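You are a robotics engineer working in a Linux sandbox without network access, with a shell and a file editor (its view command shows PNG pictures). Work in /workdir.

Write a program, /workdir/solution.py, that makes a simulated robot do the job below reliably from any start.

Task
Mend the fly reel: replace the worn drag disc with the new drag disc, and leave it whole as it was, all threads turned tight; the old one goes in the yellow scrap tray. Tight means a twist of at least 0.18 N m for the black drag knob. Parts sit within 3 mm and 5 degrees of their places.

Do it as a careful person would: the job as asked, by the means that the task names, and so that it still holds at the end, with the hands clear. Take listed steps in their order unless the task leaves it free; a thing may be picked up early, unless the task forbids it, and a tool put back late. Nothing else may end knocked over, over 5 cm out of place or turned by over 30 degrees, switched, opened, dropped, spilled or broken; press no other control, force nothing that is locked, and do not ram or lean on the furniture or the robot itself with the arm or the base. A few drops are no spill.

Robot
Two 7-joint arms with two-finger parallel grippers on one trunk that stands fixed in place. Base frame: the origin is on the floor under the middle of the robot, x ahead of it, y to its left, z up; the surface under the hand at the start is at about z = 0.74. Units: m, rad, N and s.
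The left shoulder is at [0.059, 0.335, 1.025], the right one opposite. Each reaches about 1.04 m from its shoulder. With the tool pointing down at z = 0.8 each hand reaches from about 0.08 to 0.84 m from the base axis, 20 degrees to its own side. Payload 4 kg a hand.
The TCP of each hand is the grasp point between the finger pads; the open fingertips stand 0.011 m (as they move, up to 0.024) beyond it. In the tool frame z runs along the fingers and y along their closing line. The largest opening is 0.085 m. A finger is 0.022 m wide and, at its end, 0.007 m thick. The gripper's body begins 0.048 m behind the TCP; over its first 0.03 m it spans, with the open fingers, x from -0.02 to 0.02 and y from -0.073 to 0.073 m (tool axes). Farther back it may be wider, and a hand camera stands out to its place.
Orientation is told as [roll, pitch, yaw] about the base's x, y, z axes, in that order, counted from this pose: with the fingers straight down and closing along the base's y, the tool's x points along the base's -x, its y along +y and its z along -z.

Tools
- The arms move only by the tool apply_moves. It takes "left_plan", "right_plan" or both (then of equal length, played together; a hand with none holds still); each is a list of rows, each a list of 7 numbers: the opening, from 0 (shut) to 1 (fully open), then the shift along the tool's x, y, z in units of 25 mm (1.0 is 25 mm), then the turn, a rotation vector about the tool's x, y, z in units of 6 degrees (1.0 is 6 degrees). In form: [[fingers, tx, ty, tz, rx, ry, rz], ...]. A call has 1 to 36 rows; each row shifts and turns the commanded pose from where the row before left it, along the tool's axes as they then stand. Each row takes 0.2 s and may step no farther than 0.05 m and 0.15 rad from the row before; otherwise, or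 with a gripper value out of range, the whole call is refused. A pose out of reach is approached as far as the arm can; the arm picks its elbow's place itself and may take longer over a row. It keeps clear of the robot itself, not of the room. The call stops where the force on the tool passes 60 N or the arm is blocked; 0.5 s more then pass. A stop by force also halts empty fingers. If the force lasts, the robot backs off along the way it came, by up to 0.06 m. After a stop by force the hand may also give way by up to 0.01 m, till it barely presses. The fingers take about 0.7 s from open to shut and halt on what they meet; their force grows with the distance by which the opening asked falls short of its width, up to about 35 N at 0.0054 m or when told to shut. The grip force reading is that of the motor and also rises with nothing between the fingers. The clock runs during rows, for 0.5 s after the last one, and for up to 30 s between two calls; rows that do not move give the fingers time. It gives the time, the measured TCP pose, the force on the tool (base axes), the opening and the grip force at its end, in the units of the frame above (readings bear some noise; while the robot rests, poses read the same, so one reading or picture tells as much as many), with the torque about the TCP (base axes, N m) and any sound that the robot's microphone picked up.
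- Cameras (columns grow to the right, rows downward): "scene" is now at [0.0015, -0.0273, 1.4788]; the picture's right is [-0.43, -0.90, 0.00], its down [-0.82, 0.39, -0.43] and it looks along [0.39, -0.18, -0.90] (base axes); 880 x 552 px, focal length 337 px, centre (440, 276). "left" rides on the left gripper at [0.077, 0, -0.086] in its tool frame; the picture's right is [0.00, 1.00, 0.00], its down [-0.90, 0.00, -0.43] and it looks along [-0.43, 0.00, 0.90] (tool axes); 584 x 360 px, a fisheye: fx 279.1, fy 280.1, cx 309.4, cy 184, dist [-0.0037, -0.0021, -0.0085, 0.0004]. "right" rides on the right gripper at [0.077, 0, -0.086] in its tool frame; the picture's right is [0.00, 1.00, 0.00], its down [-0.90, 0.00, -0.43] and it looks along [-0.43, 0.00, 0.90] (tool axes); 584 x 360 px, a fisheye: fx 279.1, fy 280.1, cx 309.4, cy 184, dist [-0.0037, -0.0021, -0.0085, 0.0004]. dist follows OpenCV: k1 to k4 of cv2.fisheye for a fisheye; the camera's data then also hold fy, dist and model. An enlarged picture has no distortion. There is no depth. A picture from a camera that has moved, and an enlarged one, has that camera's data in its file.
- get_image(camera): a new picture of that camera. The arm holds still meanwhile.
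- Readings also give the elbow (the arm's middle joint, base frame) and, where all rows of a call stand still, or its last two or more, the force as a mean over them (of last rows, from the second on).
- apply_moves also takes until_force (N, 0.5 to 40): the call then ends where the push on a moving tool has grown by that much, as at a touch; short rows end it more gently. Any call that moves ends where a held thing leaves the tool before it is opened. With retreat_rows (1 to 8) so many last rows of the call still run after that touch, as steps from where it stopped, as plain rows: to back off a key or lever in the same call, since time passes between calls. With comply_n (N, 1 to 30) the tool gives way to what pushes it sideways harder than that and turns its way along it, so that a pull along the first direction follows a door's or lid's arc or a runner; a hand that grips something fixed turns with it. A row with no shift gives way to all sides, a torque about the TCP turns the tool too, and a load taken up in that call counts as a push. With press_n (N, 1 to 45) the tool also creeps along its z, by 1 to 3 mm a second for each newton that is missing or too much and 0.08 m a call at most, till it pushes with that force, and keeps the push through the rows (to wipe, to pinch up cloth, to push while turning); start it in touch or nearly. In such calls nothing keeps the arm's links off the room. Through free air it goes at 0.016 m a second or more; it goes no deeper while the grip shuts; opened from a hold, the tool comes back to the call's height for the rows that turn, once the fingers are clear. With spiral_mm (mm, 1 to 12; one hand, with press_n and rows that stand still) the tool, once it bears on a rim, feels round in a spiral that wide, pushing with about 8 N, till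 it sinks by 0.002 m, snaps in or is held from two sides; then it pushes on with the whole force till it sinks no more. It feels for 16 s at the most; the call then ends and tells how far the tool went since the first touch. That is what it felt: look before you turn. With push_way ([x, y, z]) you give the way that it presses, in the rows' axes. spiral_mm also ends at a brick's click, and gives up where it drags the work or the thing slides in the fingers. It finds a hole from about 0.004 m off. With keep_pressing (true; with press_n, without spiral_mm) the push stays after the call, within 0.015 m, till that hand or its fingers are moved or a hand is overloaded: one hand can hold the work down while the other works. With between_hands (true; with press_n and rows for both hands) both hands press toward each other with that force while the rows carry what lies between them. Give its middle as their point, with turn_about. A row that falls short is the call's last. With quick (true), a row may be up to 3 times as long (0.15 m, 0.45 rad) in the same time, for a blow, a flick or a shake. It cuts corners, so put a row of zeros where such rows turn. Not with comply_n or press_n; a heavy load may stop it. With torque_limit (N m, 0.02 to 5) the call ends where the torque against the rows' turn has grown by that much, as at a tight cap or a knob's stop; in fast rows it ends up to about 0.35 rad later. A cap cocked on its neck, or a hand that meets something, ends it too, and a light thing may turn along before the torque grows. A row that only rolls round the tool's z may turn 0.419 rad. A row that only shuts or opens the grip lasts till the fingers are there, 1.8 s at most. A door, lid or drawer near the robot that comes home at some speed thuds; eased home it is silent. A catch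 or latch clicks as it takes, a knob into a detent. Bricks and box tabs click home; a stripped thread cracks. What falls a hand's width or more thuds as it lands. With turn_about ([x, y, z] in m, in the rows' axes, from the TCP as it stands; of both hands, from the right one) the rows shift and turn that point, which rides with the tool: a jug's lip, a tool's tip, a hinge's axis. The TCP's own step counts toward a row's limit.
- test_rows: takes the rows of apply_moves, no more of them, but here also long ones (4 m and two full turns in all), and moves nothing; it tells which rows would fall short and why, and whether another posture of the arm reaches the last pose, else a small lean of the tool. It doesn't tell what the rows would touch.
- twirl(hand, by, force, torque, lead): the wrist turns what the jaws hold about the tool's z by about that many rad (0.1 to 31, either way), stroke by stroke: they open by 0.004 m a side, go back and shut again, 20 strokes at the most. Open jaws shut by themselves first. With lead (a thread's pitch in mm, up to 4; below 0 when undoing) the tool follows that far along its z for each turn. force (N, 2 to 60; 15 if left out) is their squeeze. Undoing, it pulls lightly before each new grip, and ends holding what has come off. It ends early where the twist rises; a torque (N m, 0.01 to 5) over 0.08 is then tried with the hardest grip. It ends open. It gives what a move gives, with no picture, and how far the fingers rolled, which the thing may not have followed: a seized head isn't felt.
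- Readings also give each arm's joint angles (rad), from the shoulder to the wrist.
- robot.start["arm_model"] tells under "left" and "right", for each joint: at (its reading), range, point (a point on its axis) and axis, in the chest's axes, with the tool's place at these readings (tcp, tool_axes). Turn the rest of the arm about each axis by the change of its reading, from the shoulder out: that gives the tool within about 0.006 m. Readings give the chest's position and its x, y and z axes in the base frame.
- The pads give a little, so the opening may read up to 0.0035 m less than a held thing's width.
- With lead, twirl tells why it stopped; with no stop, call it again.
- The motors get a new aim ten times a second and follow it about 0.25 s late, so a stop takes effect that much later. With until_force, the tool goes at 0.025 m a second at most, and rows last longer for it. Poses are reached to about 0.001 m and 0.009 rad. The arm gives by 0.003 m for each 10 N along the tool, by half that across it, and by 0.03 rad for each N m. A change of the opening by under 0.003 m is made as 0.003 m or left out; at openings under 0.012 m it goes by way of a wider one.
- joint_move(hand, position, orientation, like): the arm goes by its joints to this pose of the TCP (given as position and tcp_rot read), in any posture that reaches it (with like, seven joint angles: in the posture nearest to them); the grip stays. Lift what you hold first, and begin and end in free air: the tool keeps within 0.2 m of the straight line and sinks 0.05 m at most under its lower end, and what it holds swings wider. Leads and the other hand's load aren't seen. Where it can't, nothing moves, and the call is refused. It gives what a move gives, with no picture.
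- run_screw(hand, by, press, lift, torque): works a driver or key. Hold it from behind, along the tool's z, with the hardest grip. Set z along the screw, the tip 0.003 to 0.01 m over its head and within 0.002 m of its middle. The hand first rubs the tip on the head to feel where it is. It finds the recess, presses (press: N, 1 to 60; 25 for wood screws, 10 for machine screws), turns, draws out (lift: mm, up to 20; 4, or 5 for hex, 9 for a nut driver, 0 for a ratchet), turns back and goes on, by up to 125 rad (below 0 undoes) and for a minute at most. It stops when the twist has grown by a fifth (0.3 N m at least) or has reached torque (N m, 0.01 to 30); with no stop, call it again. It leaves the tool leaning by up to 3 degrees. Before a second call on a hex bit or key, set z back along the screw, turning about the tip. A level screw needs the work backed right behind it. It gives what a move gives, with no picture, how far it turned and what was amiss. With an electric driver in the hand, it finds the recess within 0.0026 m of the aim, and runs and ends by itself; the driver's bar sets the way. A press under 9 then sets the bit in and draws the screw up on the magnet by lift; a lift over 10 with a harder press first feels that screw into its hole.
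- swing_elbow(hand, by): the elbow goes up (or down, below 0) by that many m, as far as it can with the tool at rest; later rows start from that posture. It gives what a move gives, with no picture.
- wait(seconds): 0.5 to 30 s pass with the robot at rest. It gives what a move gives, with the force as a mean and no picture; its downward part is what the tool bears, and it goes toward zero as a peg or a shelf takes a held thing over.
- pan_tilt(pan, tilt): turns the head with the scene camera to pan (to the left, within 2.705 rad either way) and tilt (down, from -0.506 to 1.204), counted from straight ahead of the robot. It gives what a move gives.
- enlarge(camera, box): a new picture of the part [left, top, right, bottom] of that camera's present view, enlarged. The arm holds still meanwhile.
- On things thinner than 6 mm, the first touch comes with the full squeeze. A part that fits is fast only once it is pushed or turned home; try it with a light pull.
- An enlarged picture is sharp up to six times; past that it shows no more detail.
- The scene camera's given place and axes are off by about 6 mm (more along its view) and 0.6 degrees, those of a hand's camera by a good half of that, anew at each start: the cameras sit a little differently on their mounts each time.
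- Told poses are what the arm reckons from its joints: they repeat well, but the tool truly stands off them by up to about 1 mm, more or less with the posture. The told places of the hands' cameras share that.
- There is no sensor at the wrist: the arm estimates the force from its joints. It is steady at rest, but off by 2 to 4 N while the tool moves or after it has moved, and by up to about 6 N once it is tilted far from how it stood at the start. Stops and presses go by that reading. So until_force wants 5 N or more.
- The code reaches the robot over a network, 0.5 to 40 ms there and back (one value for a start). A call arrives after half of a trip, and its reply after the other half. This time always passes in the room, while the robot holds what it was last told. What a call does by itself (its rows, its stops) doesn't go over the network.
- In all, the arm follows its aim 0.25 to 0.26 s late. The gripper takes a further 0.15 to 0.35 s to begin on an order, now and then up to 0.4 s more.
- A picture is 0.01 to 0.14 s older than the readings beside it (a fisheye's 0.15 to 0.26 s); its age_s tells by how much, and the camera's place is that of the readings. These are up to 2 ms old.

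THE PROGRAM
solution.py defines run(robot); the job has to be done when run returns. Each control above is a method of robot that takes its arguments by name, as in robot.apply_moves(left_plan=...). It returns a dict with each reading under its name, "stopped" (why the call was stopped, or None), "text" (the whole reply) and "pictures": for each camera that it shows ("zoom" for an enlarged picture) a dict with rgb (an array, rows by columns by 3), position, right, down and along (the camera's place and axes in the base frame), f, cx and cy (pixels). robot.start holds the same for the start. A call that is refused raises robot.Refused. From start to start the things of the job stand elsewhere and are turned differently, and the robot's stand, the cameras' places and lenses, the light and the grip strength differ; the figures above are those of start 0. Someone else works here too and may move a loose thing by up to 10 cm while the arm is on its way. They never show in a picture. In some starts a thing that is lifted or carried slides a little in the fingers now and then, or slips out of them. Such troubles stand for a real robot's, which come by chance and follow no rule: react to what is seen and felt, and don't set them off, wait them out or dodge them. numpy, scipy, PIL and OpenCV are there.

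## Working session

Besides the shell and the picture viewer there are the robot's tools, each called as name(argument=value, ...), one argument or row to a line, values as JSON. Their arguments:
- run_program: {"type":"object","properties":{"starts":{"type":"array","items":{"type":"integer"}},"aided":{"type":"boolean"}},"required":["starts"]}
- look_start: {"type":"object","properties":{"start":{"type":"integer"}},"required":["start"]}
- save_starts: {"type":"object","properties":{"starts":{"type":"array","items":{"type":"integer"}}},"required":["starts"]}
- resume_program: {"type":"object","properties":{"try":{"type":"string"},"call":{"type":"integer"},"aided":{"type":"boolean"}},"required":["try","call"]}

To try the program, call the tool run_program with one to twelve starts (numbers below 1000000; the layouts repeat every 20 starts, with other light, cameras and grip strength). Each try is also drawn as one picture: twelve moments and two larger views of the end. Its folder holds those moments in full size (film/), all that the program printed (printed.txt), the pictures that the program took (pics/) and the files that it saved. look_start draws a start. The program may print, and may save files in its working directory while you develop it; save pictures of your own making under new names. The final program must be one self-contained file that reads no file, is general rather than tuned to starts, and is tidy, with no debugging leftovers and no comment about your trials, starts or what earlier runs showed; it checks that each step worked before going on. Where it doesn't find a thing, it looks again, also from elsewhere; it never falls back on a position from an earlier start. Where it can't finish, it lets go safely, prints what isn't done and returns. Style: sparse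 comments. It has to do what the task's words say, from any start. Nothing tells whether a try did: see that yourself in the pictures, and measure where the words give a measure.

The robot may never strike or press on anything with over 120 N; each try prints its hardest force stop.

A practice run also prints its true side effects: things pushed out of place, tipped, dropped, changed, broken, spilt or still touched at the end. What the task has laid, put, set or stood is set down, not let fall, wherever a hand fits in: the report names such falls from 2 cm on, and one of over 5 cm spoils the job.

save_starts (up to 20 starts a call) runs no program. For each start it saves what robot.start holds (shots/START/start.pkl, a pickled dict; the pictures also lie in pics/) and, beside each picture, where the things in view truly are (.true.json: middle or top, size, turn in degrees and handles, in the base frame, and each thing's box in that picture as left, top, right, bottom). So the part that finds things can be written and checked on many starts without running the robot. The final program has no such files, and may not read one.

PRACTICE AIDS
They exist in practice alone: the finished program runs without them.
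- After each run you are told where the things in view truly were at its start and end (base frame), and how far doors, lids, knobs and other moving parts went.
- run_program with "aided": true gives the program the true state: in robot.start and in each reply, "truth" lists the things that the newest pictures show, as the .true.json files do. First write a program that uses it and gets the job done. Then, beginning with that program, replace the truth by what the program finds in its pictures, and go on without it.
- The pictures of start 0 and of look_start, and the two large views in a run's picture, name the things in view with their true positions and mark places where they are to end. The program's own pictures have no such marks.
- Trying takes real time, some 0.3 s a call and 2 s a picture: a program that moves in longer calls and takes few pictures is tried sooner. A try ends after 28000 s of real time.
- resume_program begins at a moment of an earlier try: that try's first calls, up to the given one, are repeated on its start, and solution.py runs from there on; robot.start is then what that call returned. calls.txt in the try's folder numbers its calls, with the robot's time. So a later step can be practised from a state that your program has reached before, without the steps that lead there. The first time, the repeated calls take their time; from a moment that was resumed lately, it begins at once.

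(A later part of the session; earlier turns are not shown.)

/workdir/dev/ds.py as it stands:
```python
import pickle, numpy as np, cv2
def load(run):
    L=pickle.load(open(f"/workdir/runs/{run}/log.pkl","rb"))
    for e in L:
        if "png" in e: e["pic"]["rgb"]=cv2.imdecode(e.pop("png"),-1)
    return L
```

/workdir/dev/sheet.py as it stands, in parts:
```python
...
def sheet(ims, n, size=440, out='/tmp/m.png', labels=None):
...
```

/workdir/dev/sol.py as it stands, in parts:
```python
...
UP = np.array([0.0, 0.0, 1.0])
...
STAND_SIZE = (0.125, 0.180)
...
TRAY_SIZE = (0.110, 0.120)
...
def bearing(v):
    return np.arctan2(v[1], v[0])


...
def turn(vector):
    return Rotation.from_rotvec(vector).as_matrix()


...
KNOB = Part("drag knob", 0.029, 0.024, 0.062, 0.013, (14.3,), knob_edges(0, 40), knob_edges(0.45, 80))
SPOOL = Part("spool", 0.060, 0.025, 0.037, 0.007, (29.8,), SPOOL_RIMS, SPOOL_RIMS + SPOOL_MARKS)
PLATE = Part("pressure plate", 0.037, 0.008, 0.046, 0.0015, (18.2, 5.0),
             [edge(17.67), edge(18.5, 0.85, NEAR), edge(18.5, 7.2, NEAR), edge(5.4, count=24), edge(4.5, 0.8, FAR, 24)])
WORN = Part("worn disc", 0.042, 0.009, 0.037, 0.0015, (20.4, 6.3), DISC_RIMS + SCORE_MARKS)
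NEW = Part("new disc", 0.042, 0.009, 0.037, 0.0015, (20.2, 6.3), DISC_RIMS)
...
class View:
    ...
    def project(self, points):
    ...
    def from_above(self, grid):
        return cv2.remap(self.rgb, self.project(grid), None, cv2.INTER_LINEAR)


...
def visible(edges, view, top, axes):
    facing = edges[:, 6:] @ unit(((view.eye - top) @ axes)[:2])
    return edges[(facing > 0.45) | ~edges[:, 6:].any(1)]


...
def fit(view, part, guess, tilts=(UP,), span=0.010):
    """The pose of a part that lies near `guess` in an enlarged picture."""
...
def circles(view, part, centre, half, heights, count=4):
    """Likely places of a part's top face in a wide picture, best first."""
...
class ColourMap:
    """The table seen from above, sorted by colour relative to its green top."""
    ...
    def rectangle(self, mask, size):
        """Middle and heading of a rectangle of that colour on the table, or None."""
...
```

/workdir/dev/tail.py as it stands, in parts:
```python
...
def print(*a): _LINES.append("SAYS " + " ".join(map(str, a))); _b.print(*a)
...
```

View /tmp/m.png

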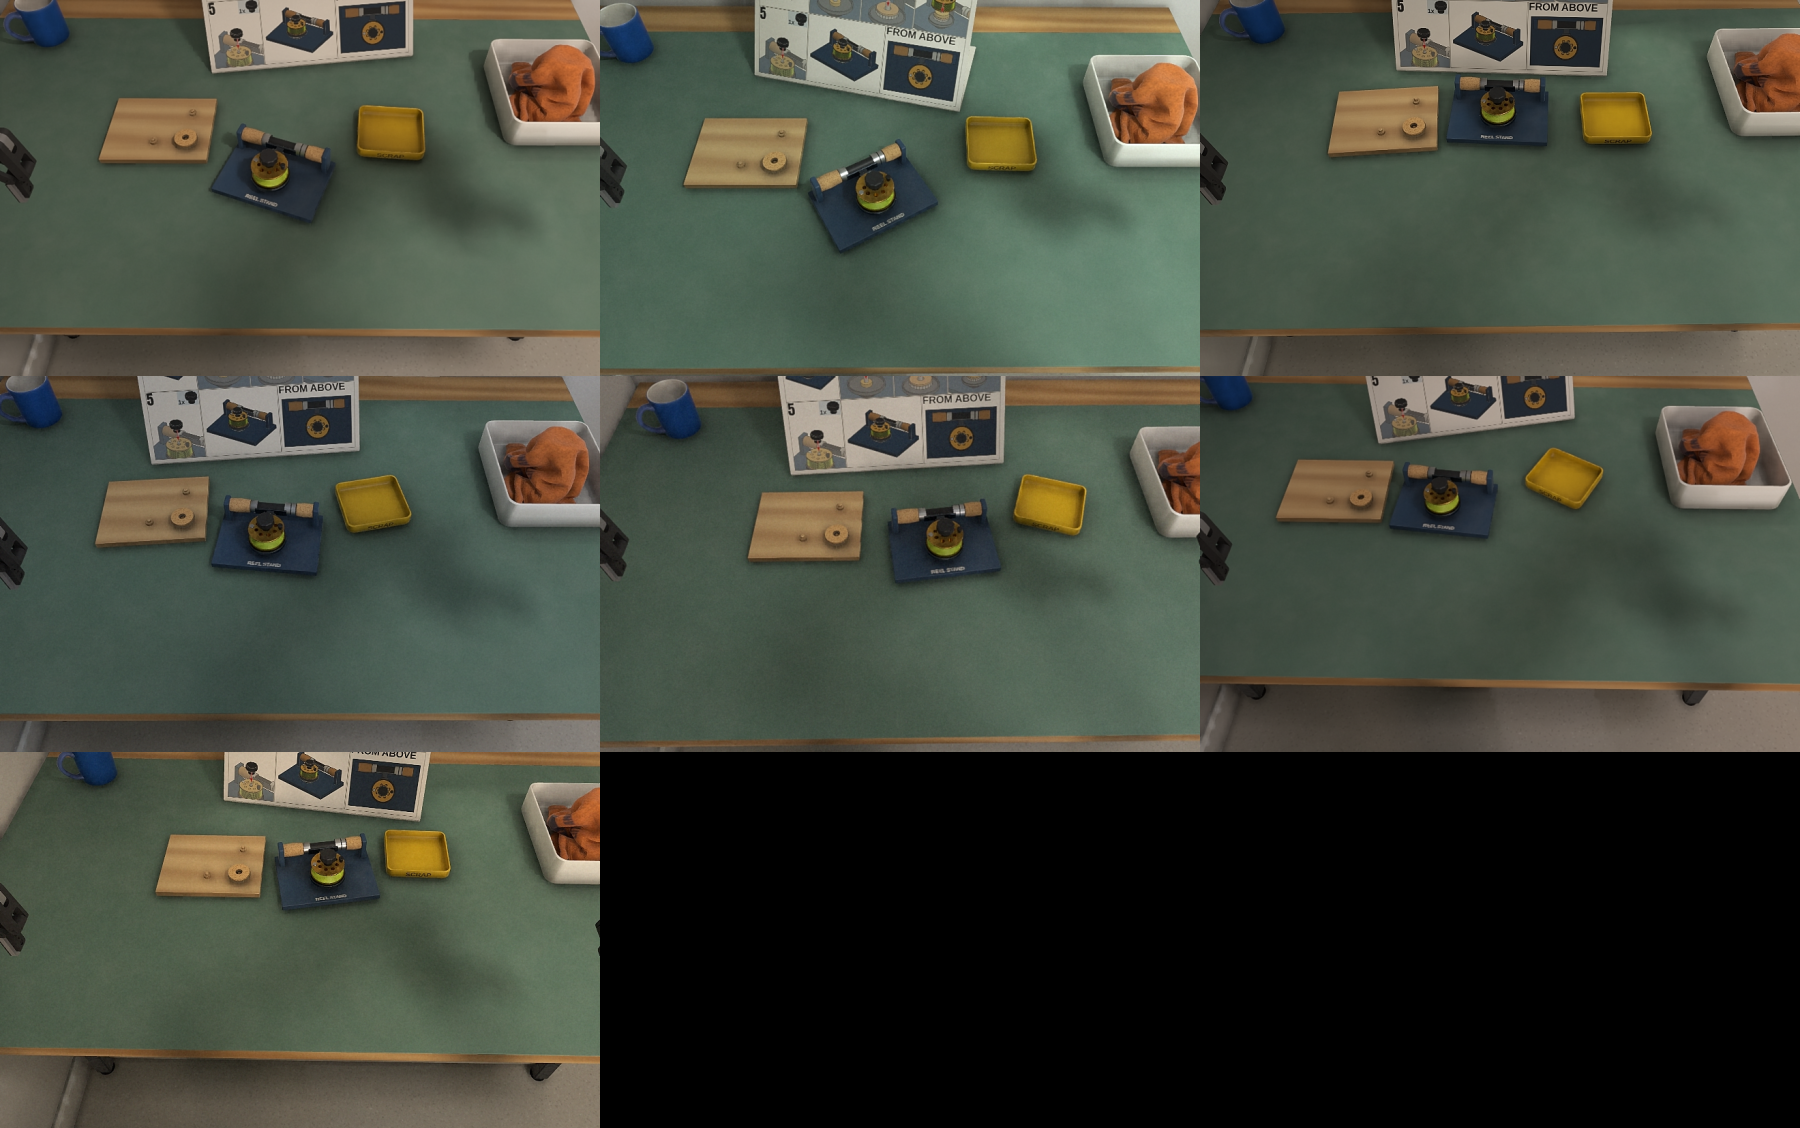

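```bash
cd /workdir && cat > dev/t2.py <<'E'
import sys,time; sys.path.insert(0,'dev')
from ds import *; from sheet import sheet
import sol; from sol import *
np.set_printoptions(precision=4, suppress=True, linewidth=200)
runs=['013_start3','013_start5','013_start7','013_start8','013_start9','013_start22','012_start4']
ims=[]
for r in runs:
    L=load(r); e=L[1]; v=View(e['pic']); T={t['name']:t for t in e['truth']}
    t0=time.process_time()
    cm=ColourMap(v,np.array([0.58,0.03,0.748]),0.36)
    s=cm.rectangle(cm.blue,STAND_SIZE)
    fr=T['fly reel frame']
    print(r,'stand',None if s is None else (np.round((s[0]-fr['centre'])[:2]*1e3,1),round(np.degrees(s[1])-fr['yaw']-90,1)),end=' ')
    cm2=ColourMap(v,np.array([0.58,0.03,0.752]),0.36)
    s=cm2.rectangle(cm2.yellow,TRAY_SIZE)
    tr=T['worn tray']
    print('tray',None if s is None else (np.round((s[0]-tr['top'])[:2]*1e3,1),round(np.degrees(s[1])-tr['yaw']-90,1)),end=' ')
    t1=time.process_time()
    c=circles(v,NEW,np.array([0.58,0.03,0]),0.36,[0.749,0.766])
    print('new',[np.round((p-T['new drag disc']['centre'])*1e3) for p in c], 'cpu',round(t1-t0,1),round(time.process_time()-t1,1))
    im=v.from_above(cm.grid).copy()
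    im[cm.blue]=(0,0,255); im[cm.yellow]=(255,255,0); im[cm.green]//=2
    ims.append(im[::-1,::-1].transpose(1,0,2))
sheet(ims,4,size=400)
E
python3 dev/t2.py
```

```text
013_start3 stand (array([-1.,  0.]), np.float64(0.0)) tray (array([ 1., -2.]), np.float64(90.0)) new [array([ 16.,   3., -12.]), array([ 281., -353.,    5.]), array([229., -78.,   5.]), array([-12.,  -6.,   5.])] cpu 0.9 0.2
013_start5 stand (array([-3.,  5.]), np.float64(0.0)) tray (array([1., 8.]), np.float64(90.0)) new [array([ 12.,  14., -12.]), array([ 197., -244.,    5.]), array([ 264., -302.,    5.]), array([ 214., -241.,    5.])] cpu 0.9 0.2
013_start7 stand (array([9., 2.]), np.float64(2.0)) tray (array([21., -2.]), np.float64(-2.0)) new [array([11.,  6.,  5.]), array([ 282., -114.,    5.]), array([208.,   5.,   5.]), array([  66., -160.,    5.])] cpu 1.0 0.2
013_start8 stand (array([-16.,   8.]), np.float64(0.0)) tray (array([-13.,   7.]), np.float64(0.0)) new [array([  0.,  11., -12.]), array([303.,  36.,   5.]), array([277., -63., -12.]), array([ 216., -234.,    5.])] cpu 1.0 0.2
013_start9 stand (array([3., 8.]), np.float64(1.0)) tray (array([11.,  8.]), np.float64(91.0)) new [array([ 19.,  12., -12.]), array([ 239., -219.,    5.]), array([301., -53., -12.]), array([251.,  77.,   5.])] cpu 0.9 0.2
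013_start22 stand (array([-16.,   0.]), np.float64(0.0)) tray (array([-15.,   0.]), np.float64(-1.0)) new [array([  5.,   5., -12.]), array([  38., -220.,    5.]), array([236., -43.,   5.]), array([ 116., -359.,  -12.])] cpu 1.0 0.2
012_start4 stand (array([-13.,   5.]), np.float64(-2.0)) tray (array([-15.,   9.]), np.float64(89.0)) new [array([  9.,   9., -12.]), array([239.,   1.,   5.]), array([ 229., -277.,  -12.]), array([ 231., -277.,    5.])] cpu 1.0 0.2
```

View /tmp/m.png

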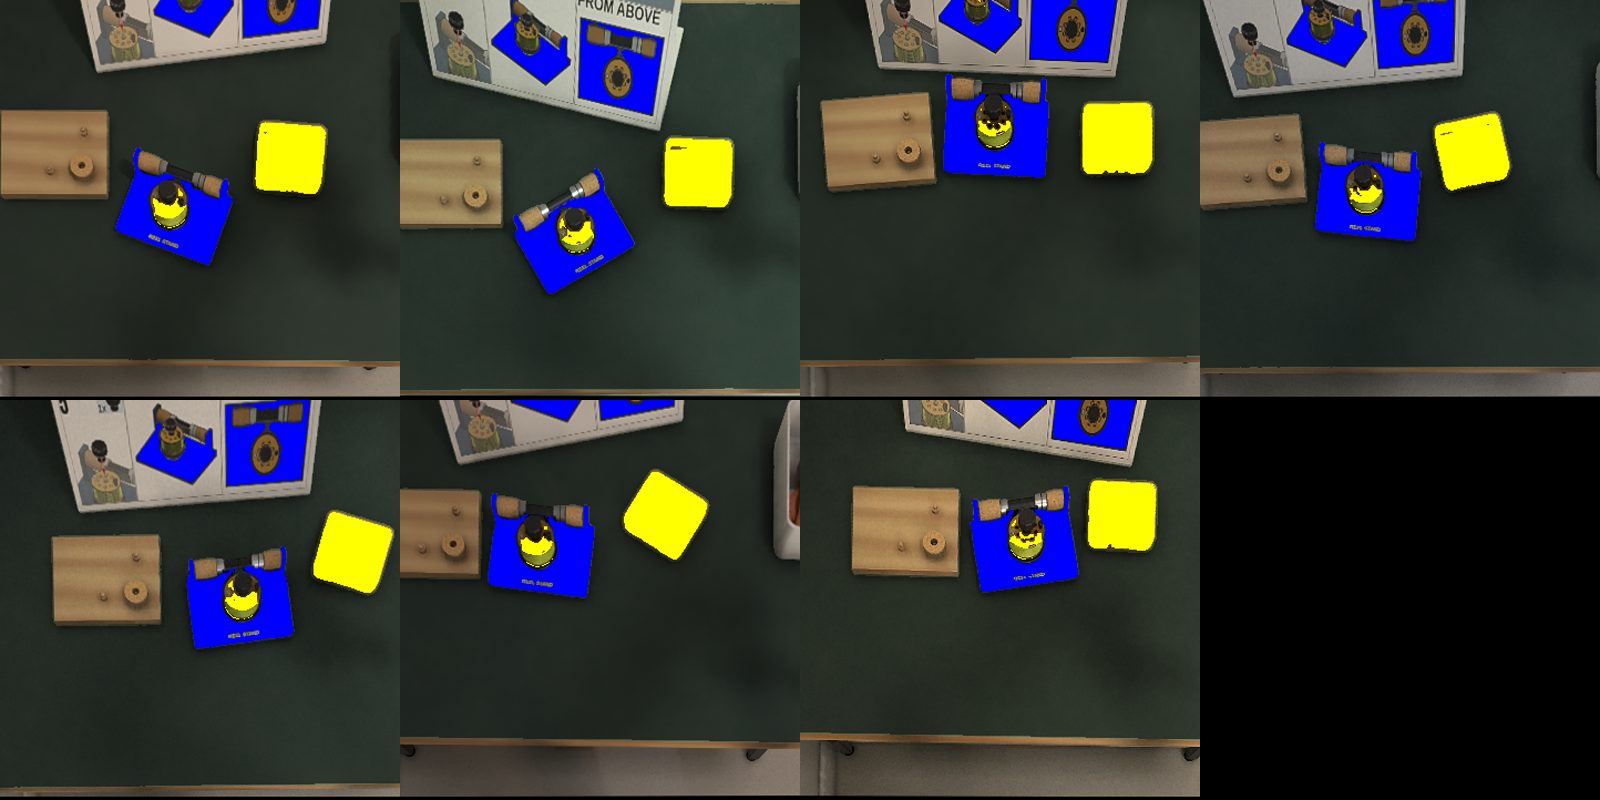

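```bash
cd /workdir && cat > dev/t3.py <<'E'
import sys,time; sys.path.insert(0,'dev')
from ds import *; from sheet import sheet
import sol; from sol import *
np.set_printoptions(precision=1, suppress=True, linewidth=200)
runs=['013_start3','013_start5','013_start7','013_start8','013_start9','013_start22','012_start4']
def solve(obs):
    A=np.vstack([np.hstack([R,-np.eye(3)]) for R,m in obs]); b=np.concatenate([-m for R,m in obs])
    x=np.linalg.lstsq(A,b,rcond=None)[0]
    return x[:3],x[3:],(A@x-b).reshape(-1,3)
import pickle; out={}
for r in runs:
    L=load(r); T={t['name']:t for t in L[1]['truth']}
    for part,tag,nm in ((KNOB,'calib drag knob','black drag knob'),(NEW,'calib new disc','new drag disc')):
        P=np.array([*T[nm]['centre'][:2],T[nm]['foot_top_z'][1]])
        obs=[];sc=[]
        t0=time.process_time()
        for e in L:
            if e['tag']==tag:
                f=fit(View(e['pic']),part,P); obs.append((e['R'],f.top)); sc.append(f.score); hand=e['hand']
        if len(obs)<4: continue
        out[r,part.name]=(obs,P,hand)
        print(r,part.name,hand,'scores',np.round(sc,2)*100,'cpu',round((time.process_time()-t0)/len(obs),2))
        for sel in ([0,1,2,3,4],[1,2,3],[0,1,2,4]):
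            if max(sel)>=len(obs): continue
            t,Q,res=solve([obs[i] for i in sel])
            print('   ',sel,'t',t*1e3,'P err',(Q-P)*1e3,'res',np.abs(res).max(0)*1e3)
pickle.dump(out,open('/tmp/cal.pkl','wb'))
E
python3 dev/t3.py
```

```text
013_start3 drag knob left scores [63. 76. 60. 71. 71.] cpu 0.31
    [0, 1, 2, 3, 4] t [ 2.1 -0.8 -5.9] P err [0.7 1.  0.2] res [0.3 0.3 0.5]
    [1, 2, 3] t [ 2.1 -0.9 -5.8] P err [0.8 1.  0.1] res [0.3 0.3 0.5]
    [0, 1, 2, 4] t [ 2.2 -0.8 -5.9] P err [0.9 1.  0.1] res [0.1 0.1 0.4]
013_start3 new disc left scores [69. 71. 74. 71. 69.] cpu 0.19
    [0, 1, 2, 3, 4] t [ 2.8 -0.7 -6.9] P err [0.9 1.  0.2] res [0.1 0.4 0.4]
    [1, 2, 3] t [ 2.8 -0.8 -7. ] P err [0.8 1.  0.2] res [0.2 0.3 0.3]
    [0, 1, 2, 4] t [ 2.8 -0.6 -7.2] P err [0.9 1.1 0.5] res [0.1 0.2 0.3]
013_start5 drag knob left scores [75. 75. 57. 65. 66.] cpu 0.3
    [0, 1, 2, 3, 4] t [-0.6  0.1 -1.8] P err [-1.5 -0.1 -0.4] res [0.1 0.1 0.2]
    [1, 2, 3] t [-0.6  0.1 -1.7] P err [-1.4 -0.1 -0.5] res [0.1 0.1 0.2]
    [0, 1, 2, 4] t [-0.6  0.1 -1.7] P err [-1.5 -0.1 -0.5] res [0.1 0.  0.1]
013_start5 new disc left scores [68. 68. 72. 71. 67.] cpu 0.18
    [0, 1, 2, 3, 4] t [-0.   0.2 -3.6] P err [-1.4 -0.5  0.2] res [0.2 0.3 0.7]
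    [1, 2, 3] t [-0.   0.2 -3.6] P err [-1.5 -0.5  0.3] res [0.1 0.2 0.6]
    [0, 1, 2, 4] t [-0.1  0.2 -3.8] P err [-1.5 -0.5  0.4] res [0.1 0.2 0.7]
013_start7 drag knob left scores [64. 75. 57. 65. 65.] cpu 0.3
    [0, 1, 2, 3, 4] t [-4.6 -1.7  9.3] P err [0.5 0.3 0.9] res [0.2 0.2 0.2]
    [1, 2, 3] t [-4.6 -1.8  9.6] P err [0.5 0.3 0.6] res [0.1 0.2 0.2]
    [0, 1, 2, 4] t [-4.6 -1.7  8.3] P err [0.5 0.4 1.9] res [0.1 0.1 0.2]
013_start7 new disc left scores [70. 68. 73. 76. 75.] cpu 0.17
    [0, 1, 2, 3, 4] t [-4.2 -1.8  8.5] P err [0.6 0.  0.7] res [0.2 0.1 0.1]
    [1, 2, 3] t [-4.2 -1.8  8.6] P err [0.5 0.  0.7] res [0.  0.  0.1]
    [0, 1, 2, 4] t [-4.2 -1.8  7.5] P err [ 0.6 -0.   1.7] res [0.1 0.1 0.1]
013_start8 drag knob left scores [61. 74. 57. 68. 70.] cpu 0.29
    [0, 1, 2, 3, 4] t [-2.1 -2.6  3.1] P err [-1.3 -1.7 -0.8] res [0.1 0.2 0.4]
    [1, 2, 3] t [-2.2 -2.6  3.4] P err [-1.3 -1.7 -0.9] res [0.1 0.2 0.1]
    [0, 1, 2, 4] t [-2.1 -2.6  3. ] P err [-1.3 -1.7 -0.7] res [0.1 0.2 0.3]
013_start8 new disc left scores [69. 70. 74. 71. 68.] cpu 0.18
    [0, 1, 2, 3, 4] t [-1.6 -2.5  1.6] P err [-1.  -1.7 -0.1] res [0.2 0.3 0.3]
    [1, 2, 3] t [-1.7 -2.6  1.8] P err [-0.9 -1.7 -0.3] res [0.1 0.3 0.2]
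    [0, 1, 2, 4] t [-1.6 -2.6  1.1] P err [-1.  -1.7  0.3] res [0.1 0.2 0.1]
013_start9 drag knob right scores [69. 61. 61. 64. 65.] cpu 0.3
    [0, 1, 2, 3, 4] t [-3.4 -2.1  5.5] P err [-0.3  0.7 -0.4] res [0.2 0.3 0.3]
    [1, 2, 3] t [-3.4 -2.1  5.6] P err [-0.3  0.7 -0.6] res [0.2 0.3 0.1]
    [0, 1, 2, 4] t [-3.4 -2.2  4.9] P err [-0.3  0.6  0.2] res [0.1 0.1 0.3]
013_start9 new disc left scores [69. 70. 73. 72. 73.] cpu 0.18
    [0, 1, 2, 3, 4] t [ 2.7 -1.5 -3.8] P err [ 0.   1.2 -0.1] res [0.1 0.3 0.1]
    [1, 2, 3] t [ 2.7 -1.5 -3.8] P err [ 0.   1.3 -0.2] res [0.1 0.2 0.1]
    [0, 1, 2, 4] t [ 2.7 -1.6 -4.1] P err [-0.   1.2  0.1] res [0.  0.  0.2]
013_start22 drag knob left scores [61. 71. 53. 63. 66.] cpu 0.3
    [0, 1, 2, 3, 4] t [-0.8 -0.6  2.9] P err [-0.8 -0.1 -1.3] res [0.1 0.1 0.9]
    [1, 2, 3] t [-0.8 -0.6  3. ] P err [-0.8 -0.1 -1.4] res [0.1 0.1 0.8]
    [0, 1, 2, 4] t [-0.8 -0.6  3.3] P err [-0.8 -0.1 -1.7] res [0.1 0.1 0.9]
013_start22 new disc left scores [67. 66. 72. 70. 65.] cpu 0.18
    [0, 1, 2, 3, 4] t [-0.3 -0.8  1.8] P err [-1.1  0.6 -1.2] res [0.1 0.1 0.3]
    [1, 2, 3] t [-0.4 -0.8  1.8] P err [-1.1  0.7 -1.3] res [0.1 0.1 0.3]
    [0, 1, 2, 4] t [-0.3 -0.8  2.3] P err [-1.   0.6 -1.8] res [0.1 0.1 0.2]
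012_start4 drag knob right scores [70. 59. 62. 62. 67.] cpu 0.3
    [0, 1, 2, 3, 4] t [2.6 2.5 0.3] P err [ 0.6 -0.3  0. ] res [0.1 0.1 0.9]
    [1, 2, 3] t [2.6 2.5 0.6] P err [ 0.6 -0.3 -0. ] res [0.1 0.  0.6]
    [0, 1, 2, 4] t [2.6 2.5 0.1] P err [ 0.6 -0.3  0.2] res [0.1 0.1 0.9]
012_start4 new disc left scores [67. 68. 71. 70. 73.] cpu 0.16
    [0, 1, 2, 3, 4] t [0.3 0.1 4.4] P err [-0.5  0.2  0.9] res [0.1 0.1 0. ]
    [1, 2, 3] t [0.4 0.1 4.3] P err [-0.6  0.2  1. ] res [0. 0. 0.]
    [0, 1, 2, 4] t [0.4 0.1 4.2] P err [-0.5  0.2  1.1] res [0.1 0.  0. ]
```

```bash
cd /workdir && cut -c1-210 runs/013_start7/trace.txt; cat > dev/t4.py <<'E'
import sys,time; sys.path.insert(0,'dev')
from ds import *
for r in ['010_start1']:
    L=load(r)
    print([(i,e['tag']) for i,e in enumerate(L)])
E
python3 dev/t4.py
```

```text
1.1 pan_tilt right {'pan': 0.0, 'tilt': 0.9} p[ 0.5153 -0.1705  1.0161] rot[-0.002, 0.002, -0.002] w0.0853 F[0.2, 0.4, 0.2] q3,7 -0.735 2.505 ey -0.36  
6.6 apply_moves left  p[0.3501 0.3793 0.999 ] rot[-0.002, 0.004, 3.141] w0.0853 F[-0.1, -0.6, 0.9] q3,7 -0.524 0.147 ey 0.34  
12.2 apply_moves right  p[ 0.3497 -0.3806  0.9986] rot[-0.003, 0.003, 3.134] w0.0853 F[0.0, 0.1, -1.6] q3,7 -0.127 0.171 ey -0.34  
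   pic 0 scene  
   pic 1 scene [197, 194, 655, 420] 
16.3 apply_moves left  p[0.6457 0.0363 0.8872] rot[-0.004, -0.002, 3.078] w0.0853 F[-0.4, -1.4, -0.5] q3,7 -0.503 -0.592 ey 0.23  
   pic 2 left [261, 112, 361, 205] calib drag knob
   pic 3 left  wide drag knob
19.4 apply_moves left  p[0.6522 0.0198 0.8859] rot[0.002, 0.002, -2.304] w0.0853 F[-0.6, 0.3, -0.7] q3,7 -0.316 -1.429 ey 0.20  
   pic 4 left [258, 113, 358, 207] calib drag knob
25.9 apply_moves left  p[0.6696 0.0529 0.8863] rot[-0.007, 0.004, 1.382] w0.0853 F[0.9, -0.4, 0.9] q3,7 -0.752 1.082 ey 0.26  
   pic 5 left [261, 113, 360, 206] calib drag knob
30.5 apply_moves left  p[0.6234 0.0536 0.8691] rot[0.002, 0.504, 2.684] w0.0853 F[-1.6, -0.6, -0.9] q3,7 -0.326 -0.527 ey 0.27  
   pic 6 left [258, 114, 357, 213] calib drag knob
32.9 apply_moves left  p[0.635  0.0488 0.8789] rot[-0.003, 0.248, 2.681] w0.0853 F[-0.9, -0.2, -0.8] q3,7 -0.485 -0.312 ey 0.28  
   pic 7 left [259, 112, 359, 211] calib drag knob
35.8 apply_moves left  p[0.6234 0.1867 0.8264] rot[0.002, -0.002, 3.07] w0.0853 F[-0.3, -0.5, -0.2] q3,7 -0.412 -0.424 ey 0.32  
   pic 8 left [248, 99, 370, 214] calib new disc
   pic 9 left  wide new disc
39.2 apply_moves left  p[0.6335 0.1668 0.8259] rot[-0.004, 0.0, -2.094] w0.0853 F[-1.9, -0.7, -1.2] q3,7 -0.143 -1.405 ey 0.27  
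   pic 10 left [247, 99, 369, 213] calib new disc
45.0 apply_moves left  p[0.6424 0.2053 0.8252] rot[-0.002, -0.003, 1.589] w0.0853 F[-0.9, -0.7, 0.2] q3,7 -0.747 0.918 ey 0.38  
   pic 11 left [248, 98, 371, 214] calib new disc
49.6 apply_moves left  p[0.5984 0.1965 0.809 ] rot[0.004, 0.501, 2.894] w0.0853 F[0.0, -1.6, -1.3] q3,7 -0.005 -0.545 ey 0.28  
   pic 12 left [247, 102, 369, 224] calib new disc
51.8 apply_moves left  p[0.6101 0.1934 0.8195] rot[-0.003, 0.248, 2.89] w0.0853 F[-0.2, -0.7, 0.4] q3,7 -0.361 -0.379 ey 0.33  
   pic 13 left [248, 99, 370, 221] calib new disc
54.1 apply_moves left  p[0.6101 0.1931 0.8794] rot[-0.003, 0.251, 2.89] w0.0853 F[-1.2, -0.5, -0.7] q3,7 -0.419 -0.319 ey 0.34  
56.8 apply_moves left  p[0.3496 0.3801 1.0002] rot[0.0, 0.002, 3.142] w0.0853 F[0.4, -0.6, 0.0] q3,7 -0.419 0.157 ey 0.34  
59.8 apply_moves right  p[ 0.6022 -0.1949  0.8295] rot[-0.004, 0.15, -2.888] w0.0853 F[0.3, -1.5, 0.9] q3,7 -0.183 -0.133 ey -0.30  
   pic 14 right  tray
61.8 apply_moves right  p[ 0.6392 -0.1858  0.8595] rot[0.0, -0.004, -2.888] w0.0853 F[-0.6, -0.7, 0.2] q3,7 -0.148 -0.068 ey -0.28  
   pic 15 right  tray
[(0, 'survey wide'), (1, 'survey'), (2, 'wide spool'), (3, 'near spool'), (4, 'calib'), (5, 'calib'), (6, 'calib'), (7, 'wide knob'), (8, 'near knob'), (9, 'held knob'), (10, 'held knob'), (11, 'wide spool'), (12, 'near spool'), (13, 'held spool'), (14, 'held spool'), (15, 'wide plate'), (16, 'near plate'), (17, 'held plate'), (18, 'held plate'), (19, 'wide worn'), (20, 'near worn'), (21, 'held worn'), (22, 'held worn'), (23, 'wide worn'), (24, 'near worn'), (25, 'held worn'), (26, 'lost worn'), (27, 'after loss wide'), (28, 'after loss'), (29, 'wide worn'), (30, 'near worn'), (31, 'held worn'), (32, 'lost worn'), (33, 'after loss wide'), (34,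 'after loss'), (35, 'wide worn'), (36, 'near worn'), (37, 'held worn'), (38, 'lost worn'), (39, 'after loss wide'), (40, 'after loss'), (41, 'wide new'), (42, 'near new'), (43, 'held new'), (44, 'reel for new'), (45, 'held new'), (46, 'seated new'), (47, 'wide plate'), (48, 'near plate'), (49, 'held plate'), (50, 'reel for plate'), (51, 'held plate'), (52, 'seated plate'), (53, 'wide spool'), (54, 'near spool'), (55, 'held spool'), (56, 'reel for spool'), (57, 'held spool'), (58, 'seated spool'), (59, 'wide knob'), (60, 'near knob'), (61, 'held knob'), (62, 'reel for knob'), (63, 'held knob'), (64, 'wide knob'), (65, 'near knob'), (66, 'end wide'), (67, 'end')]
```

```bash
cd /workdir && cat > dev/ov.py <<'E'
import sys; sys.path.insert(0,'/workdir/dev')
import numpy as np, cv2
from sol import *
def overlay(view, edges, top, axes, im=None, col=(255,0,0)):
    im = np.ascontiguousarray(view.rgb.copy()) if im is None else im
    e=visible(edges,view,top,axes)
    for p in view.project(top+e[:,:3]@axes.T): cv2.circle(im,(int(round(p[0]*8)),int(round(p[1]*8))),12,col,-1,cv2.LINE_AA,3)
    return im
PARTS=dict(knob=KNOB,spool=SPOOL,plate=PLATE,worn=WORN,new=NEW)
NAME = dict(knob="black drag knob", spool="gold reel spool", plate="brass pressure plate", worn="worn drag disc", new="new drag disc", frame="fly reel frame")
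E
cat > dev/t5.py <<'E'
import sys,time; sys.path.insert(0,'dev')
from ds import *; from sheet import sheet; from ov import *
np.set_printoptions(precision=1, suppress=True, linewidth=200)
OFF={'010_start1':(-3.3,-1.5,0),'010_start2':(6,2.3,-5.5),'010_start6':(1.7,-0.6,-4.3)}
ims=[];lab=[]
for r in OFF:
    L=load(r)
    for i,e in enumerate(L):
        w=e['tag'].split()
        if w[0]!='held': continue
        part=PARTS[w[1]]; T={t['name']:t for t in e['truth'] or []}; t=T.get(NAME[w[1]])
        if not t or e['hand']!=L[2]['hand']: continue
        P=np.array([*t['centre'][:2],t['foot_top_z'][0]+part.height])
        v=View(e['pic'],-e['R']@np.array(OFF[r])/1e3)
        t0=time.process_time()
        a=fit(v,part,P); t1=time.process_time()
        b=fit(v,part,P,tilts=[turn(k*e['R'][:,1])@UP for k in (-0.3,0,0.3)])
        print(r,i,e['tag'],'tilt',t['tilt'],'flat %.2f'%a.score,(a.top-P)*1e3,'free %.2f'%b.score,(b.top-P)*1e3,'tilt',np.degrees(e['R'].T@b.axes[:,2])[:2],'spin %.0f %.0f'%(np.degrees(bearing(a.axes[:,0])),t['yaw']),'cpu %.1f %.1f'%(t1-t0,time.process_time()-t1))
        if r=='010_start2': ims.append(overlay(v,part.exact,a.top,a.axes)); lab.append(f"{i} {e['tag']}")
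sheet(ims[::2][:12],3,size=600,labels=lab[::2])
E
python3 dev/t5.py
```

```text
010_start1 9 held knob tilt 0 flat 0.60 [-2.  -0.1  0.5] free 0.61 [-1.7 -0.2  0.1] tilt [0.6 0.1] spin 67 67 cpu 0.3 0.5
010_start1 10 held knob tilt 0 flat 0.63 [-0.4  0.6  1. ] free 0.63 [-0.5  0.6  0.9] tilt [0.6 0.1] spin 45 -63 cpu 0.3 0.5
010_start1 13 held spool tilt 0 flat 0.74 [0.3 0.2 0.4] free 0.74 [-0.1  0.  -0. ] tilt [ 0.5 -0.3] spin 21 -69 cpu 0.3 0.4
010_start1 14 held spool tilt 1 flat 0.73 [-0.3  0.3  1. ] free 0.74 [-0.4  0.3  0.9] tilt [ 0.4 -0.1] spin 21 -68 cpu 0.3 0.4
010_start1 17 held plate tilt 0 flat 0.79 [-0.2  0.1  0.8] free 0.81 [-0.4  0.   0.5] tilt [0.7 0.8] spin 0 -62 cpu 0.2 0.3
010_start1 18 held plate tilt 0 flat 0.79 [0.2 0.2 0.7] free 0.79 [0.1 0.1 0.3] tilt [0.6 1. ] spin 0 -62 cpu 0.2 0.3
010_start1 21 held worn tilt 0 flat 0.66 [-1.2 -0.8 -0.2] free 0.67 [-1.4 -0.9 -0.5] tilt [0.3 0.4] spin 0 -62 cpu 0.2 0.5
010_start1 22 held worn tilt 0 flat 0.68 [-0.8 -0.7 -0.7] free 0.68 [-0.8 -0.7 -0.7] tilt [0.2 0.1] spin 0 -90 cpu 0.2 0.5
010_start1 43 held new tilt 0 flat 0.68 [-0.6 -0.1 -0.8] free 0.69 [-0.8 -0.2 -1.1] tilt [0.8 0.6] spin 0 -101 cpu 0.2 0.3
010_start1 45 held new tilt 0 flat 0.64 [-0.6  0.  -0. ] free 0.65 [-0.7 -0.1 -0.1] tilt [-0.1  0.9] spin 0 -102 cpu 0.2 0.4
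010_start1 49 held plate tilt 0 flat 0.77 [-0.1  0.9  0.9] free 0.78 [-0.4  0.7  0.3] tilt [ 1.2 -0.7] spin 0 -62 cpu 0.2 0.3
010_start1 51 held plate tilt 0 flat 0.77 [ 0.3 -0.2 -0.1] free 0.78 [ 0.4 -0.2  0.1] tilt [0.4 1.5] spin 0 -62 cpu 0.2 0.3
010_start1 55 held spool tilt 0 flat 0.73 [0.4 0.2 0.3] free 0.74 [0.3 0.2 0.2] tilt [0.3 0.3] spin 21 -69 cpu 0.3 0.4
010_start1 57 held spool tilt 0 flat 0.75 [ 0.6 -0.3  0.7] free 0.76 [ 0.5 -0.4  0.5] tilt [0.3 0.3] spin 22 -68 cpu 0.3 0.4
010_start1 61 held knob tilt 0 flat 0.59 [0.  0.1 0.9] free 0.60 [-0.3 -0.1  0.3] tilt [0.9 0.7] spin 81 -63 cpu 0.3 0.5
010_start1 63 held knob tilt 0 flat 0.62 [-0.1 -0.2  1.1] free 0.65 [-0.6 -0.5  0.4] tilt [1.1 0.8] spin 117 -63 cpu 0.3 0.5
010_start2 9 held knob tilt 0 flat 0.61 [-0.9  2.1  0.8] free 0.61 [-0.9  2.1  0.8] tilt [-0.   0.3] spin 37 74 cpu 0.3 0.5
010_start2 10 held knob tilt 0 flat 0.65 [-0.   0.1  0.4] free 0.66 [-0.   0.1  0.4] tilt [0.4 0.1] spin 48 -97 cpu 0.3 0.5
010_start2 13 held spool tilt 1 flat 0.72 [0.5 0.5 1.3] free 0.75 [0.4 0.5 1.1] tilt [ 0.5 -1. ] spin -7 -96 cpu 0.3 0.4
010_start2 14 held spool tilt 1 flat 0.70 [ 0.3 -0.4  1.3] free 0.73 [-0.  -0.4  0.9] tilt [ 0.5 -1.1] spin -7 -96 cpu 0.3 0.5
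010_start2 17 held plate tilt 0 flat 0.71 [ 1.1 -0.1  1.5] free 0.73 [ 0.9 -0.1  1.3] tilt [ 0.7 -1. ] spin 0 -97 cpu 0.2 0.4
010_start2 18 held plate tilt 0 flat 0.74 [ 1.2 -0.3  1.8] free 0.75 [ 0.9 -0.2  1.4] tilt [ 0.6 -1. ] spin 0 -97 cpu 0.2 0.3
010_start2 21 held worn tilt 0 flat 0.55 [-0.6 -0.  -1.1] free 0.56 [-0.8  0.  -1.6] tilt [ 1.2 -0.7] spin 0 -97 cpu 0.2 0.5
010_start2 27 held worn tilt 0 flat 0.69 [0.5 0.3 0.1] free 0.69 [ 0.4  0.3 -0.1] tilt [ 0.2 -0.5] spin 0 -97 cpu 0.2 0.5
010_start2 28 held worn tilt 0 flat 0.67 [ 0.4 -0.3 -0.1] free 0.67 [ 0.3 -0.3 -0.3] tilt [ 0.4 -0.5] spin 0 -99 cpu 0.2 0.5
010_start2 49 held new tilt 0 flat 0.67 [-0.4  0.3  0.3] free 0.69 [-0.6  0.3 -0.1] tilt [ 0.5 -0.9] spin 0 -89 cpu 0.2 0.4
010_start2 51 held new tilt 0 flat 0.67 [ 0.3 -0.6  0.5] free 0.68 [-0.1 -0.5  0. ] tilt [ 0.6 -0.9] spin 0 -90 cpu 0.2 0.4
010_start2 55 held plate tilt 0 flat 0.75 [ 0.8 -0.1  1. ] free 0.76 [ 0.6 -0.1  0.8] tilt [ 0.6 -0.4] spin 0 -96 cpu 0.2 0.3
010_start2 57 held plate tilt 0 flat 0.72 [ 0.2 -0.3  0.9] free 0.72 [ 0.1 -0.3  0.9] tilt [ 0.  -0.6] spin 0 -96 cpu 0.2 0.3
010_start2 61 held spool tilt 0 flat 0.72 [0.7 0.4 0.7] free 0.73 [0.4 0.4 0.4] tilt [ 0.7 -0.4] spin -7 -97 cpu 0.3 0.4
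010_start2 63 held spool tilt 0 flat 0.74 [1.3 0.2 1. ] free 0.75 [1.1 0.3 0.7] tilt [ 0.4 -0.4] spin -7 -97 cpu 0.3 0.4
010_start2 67 held knob tilt 0 flat 0.65 [0.3 0.1 1.4] free 0.65 [0.1 0.2 1.2] tilt [ 0.5 -0.3] spin 83 -97 cpu 0.3 0.4
010_start2 69 held knob tilt 0 flat 0.62 [1.1 0.3 0.9] free 0.62 [0.9 0.3 0.6] tilt [0.5 0. ] spin 47 -97 cpu 0.3 0.5
010_start6 9 held knob tilt 1 flat 0.61 [0.4 1.  1. ] free 0.63 [0.1 0.7 0.4] tilt [ 1.3 -0.7] spin 100 -44 cpu 0.3 0.5
010_start6 10 held knob tilt 1 flat 0.66 [ 0.3 -0.4  1.5] free 0.68 [ 0.  -0.3  1.1] tilt [ 0.9 -0.8] spin 98 -118 cpu 0.3 0.4
010_start6 13 held spool tilt 1 flat 0.73 [ 0.5 -0.6  1.6] free 0.75 [ 0.3 -0.5  1.4] tilt [0.6 0.9] spin -27 -118 cpu 0.3 0.4
010_start6 14 held spool tilt 1 flat 0.71 [ 0.9 -0.6  1.2] free 0.73 [ 0.6 -0.4  0.8] tilt [0.6 0.9] spin -27 -118 cpu 0.3 0.4
010_start6 17 held plate tilt 0 flat 0.69 [-0.  -0.2  0.7] free 0.70 [-0.4  0.   0.1] tilt [ 1.5 -0.3] spin 0 -118 cpu 0.2 0.3
010_start6 18 held plate tilt 0 flat 0.72 [ 0.7 -0.6  1.1] free 0.73 [ 0.5 -0.5  0.8] tilt [ 0.8 -0.9] spin 0 -118 cpu 0.2 0.3
010_start6 21 held worn tilt 0 flat 0.71 [0.1 0.6 0.1] free 0.71 [-0.1  0.7 -0.2] tilt [ 0.6 -0. ] spin 0 -118 cpu 0.2 0.5
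010_start6 22 held worn tilt 0 flat 0.75 [0.  0.4 0.1] free 0.75 [-0.1  0.4 -0. ] tilt [ 0.5 -0. ] spin 0 -95 cpu 0.2 0.5
010_start6 45 held new tilt 0 flat 0.67 [-0.6  0.1  0.3] free 0.68 [-0.8  0.2 -0. ] tilt [0.9 0. ] spin 0 -90 cpu 0.2 0.3
010_start6 47 held new tilt 0 flat 0.70 [-0.4  0.2 -0.4] free 0.70 [-0.5  0.2 -0.6] tilt [ 0.5 -0.3] spin 0 -90 cpu 0.2 0.3
010_start6 51 held plate tilt 0 flat 0.73 [ 0.5 -0.6  1.5] free 0.74 [ 0.4 -0.5  1.4] tilt [ 0.3 -0.6] spin 0 -117 cpu 0.2 0.3
010_start6 53 held plate tilt 0 flat 0.70 [0.5 0.1 0.8] free 0.71 [0.4 0.2 0.5] tilt [ 0.4 -0.3] spin 0 -117 cpu 0.2 0.3
010_start6 57 held spool tilt 0 flat 0.73 [ 0.2 -0.5  0.5] free 0.74 [ 0.  -0.4  0.2] tilt [0.5 0. ] spin -28 -118 cpu 0.3 0.4
010_start6 59 held spool tilt 0 flat 0.74 [ 0.2 -0.3  1. ] free 0.75 [ 0.1 -0.3  0.9] tilt [0.6 0. ] spin -28 -118 cpu 0.3 0.4
010_start6 63 held knob tilt 0 flat 0.67 [-0.3 -0.7  0.8] free 0.67 [-0.4 -0.6  0.7] tilt [0.4 0.1] spin 98 -118 cpu 0.3 0.4
010_start6 65 held knob tilt 0 flat 0.65 [ 0.2 -0.4  0.4] free 0.66 [ 0.1 -0.3  0.3] tilt [0.6 0.3] spin 170 -118 cpu 0.3 0.4
```

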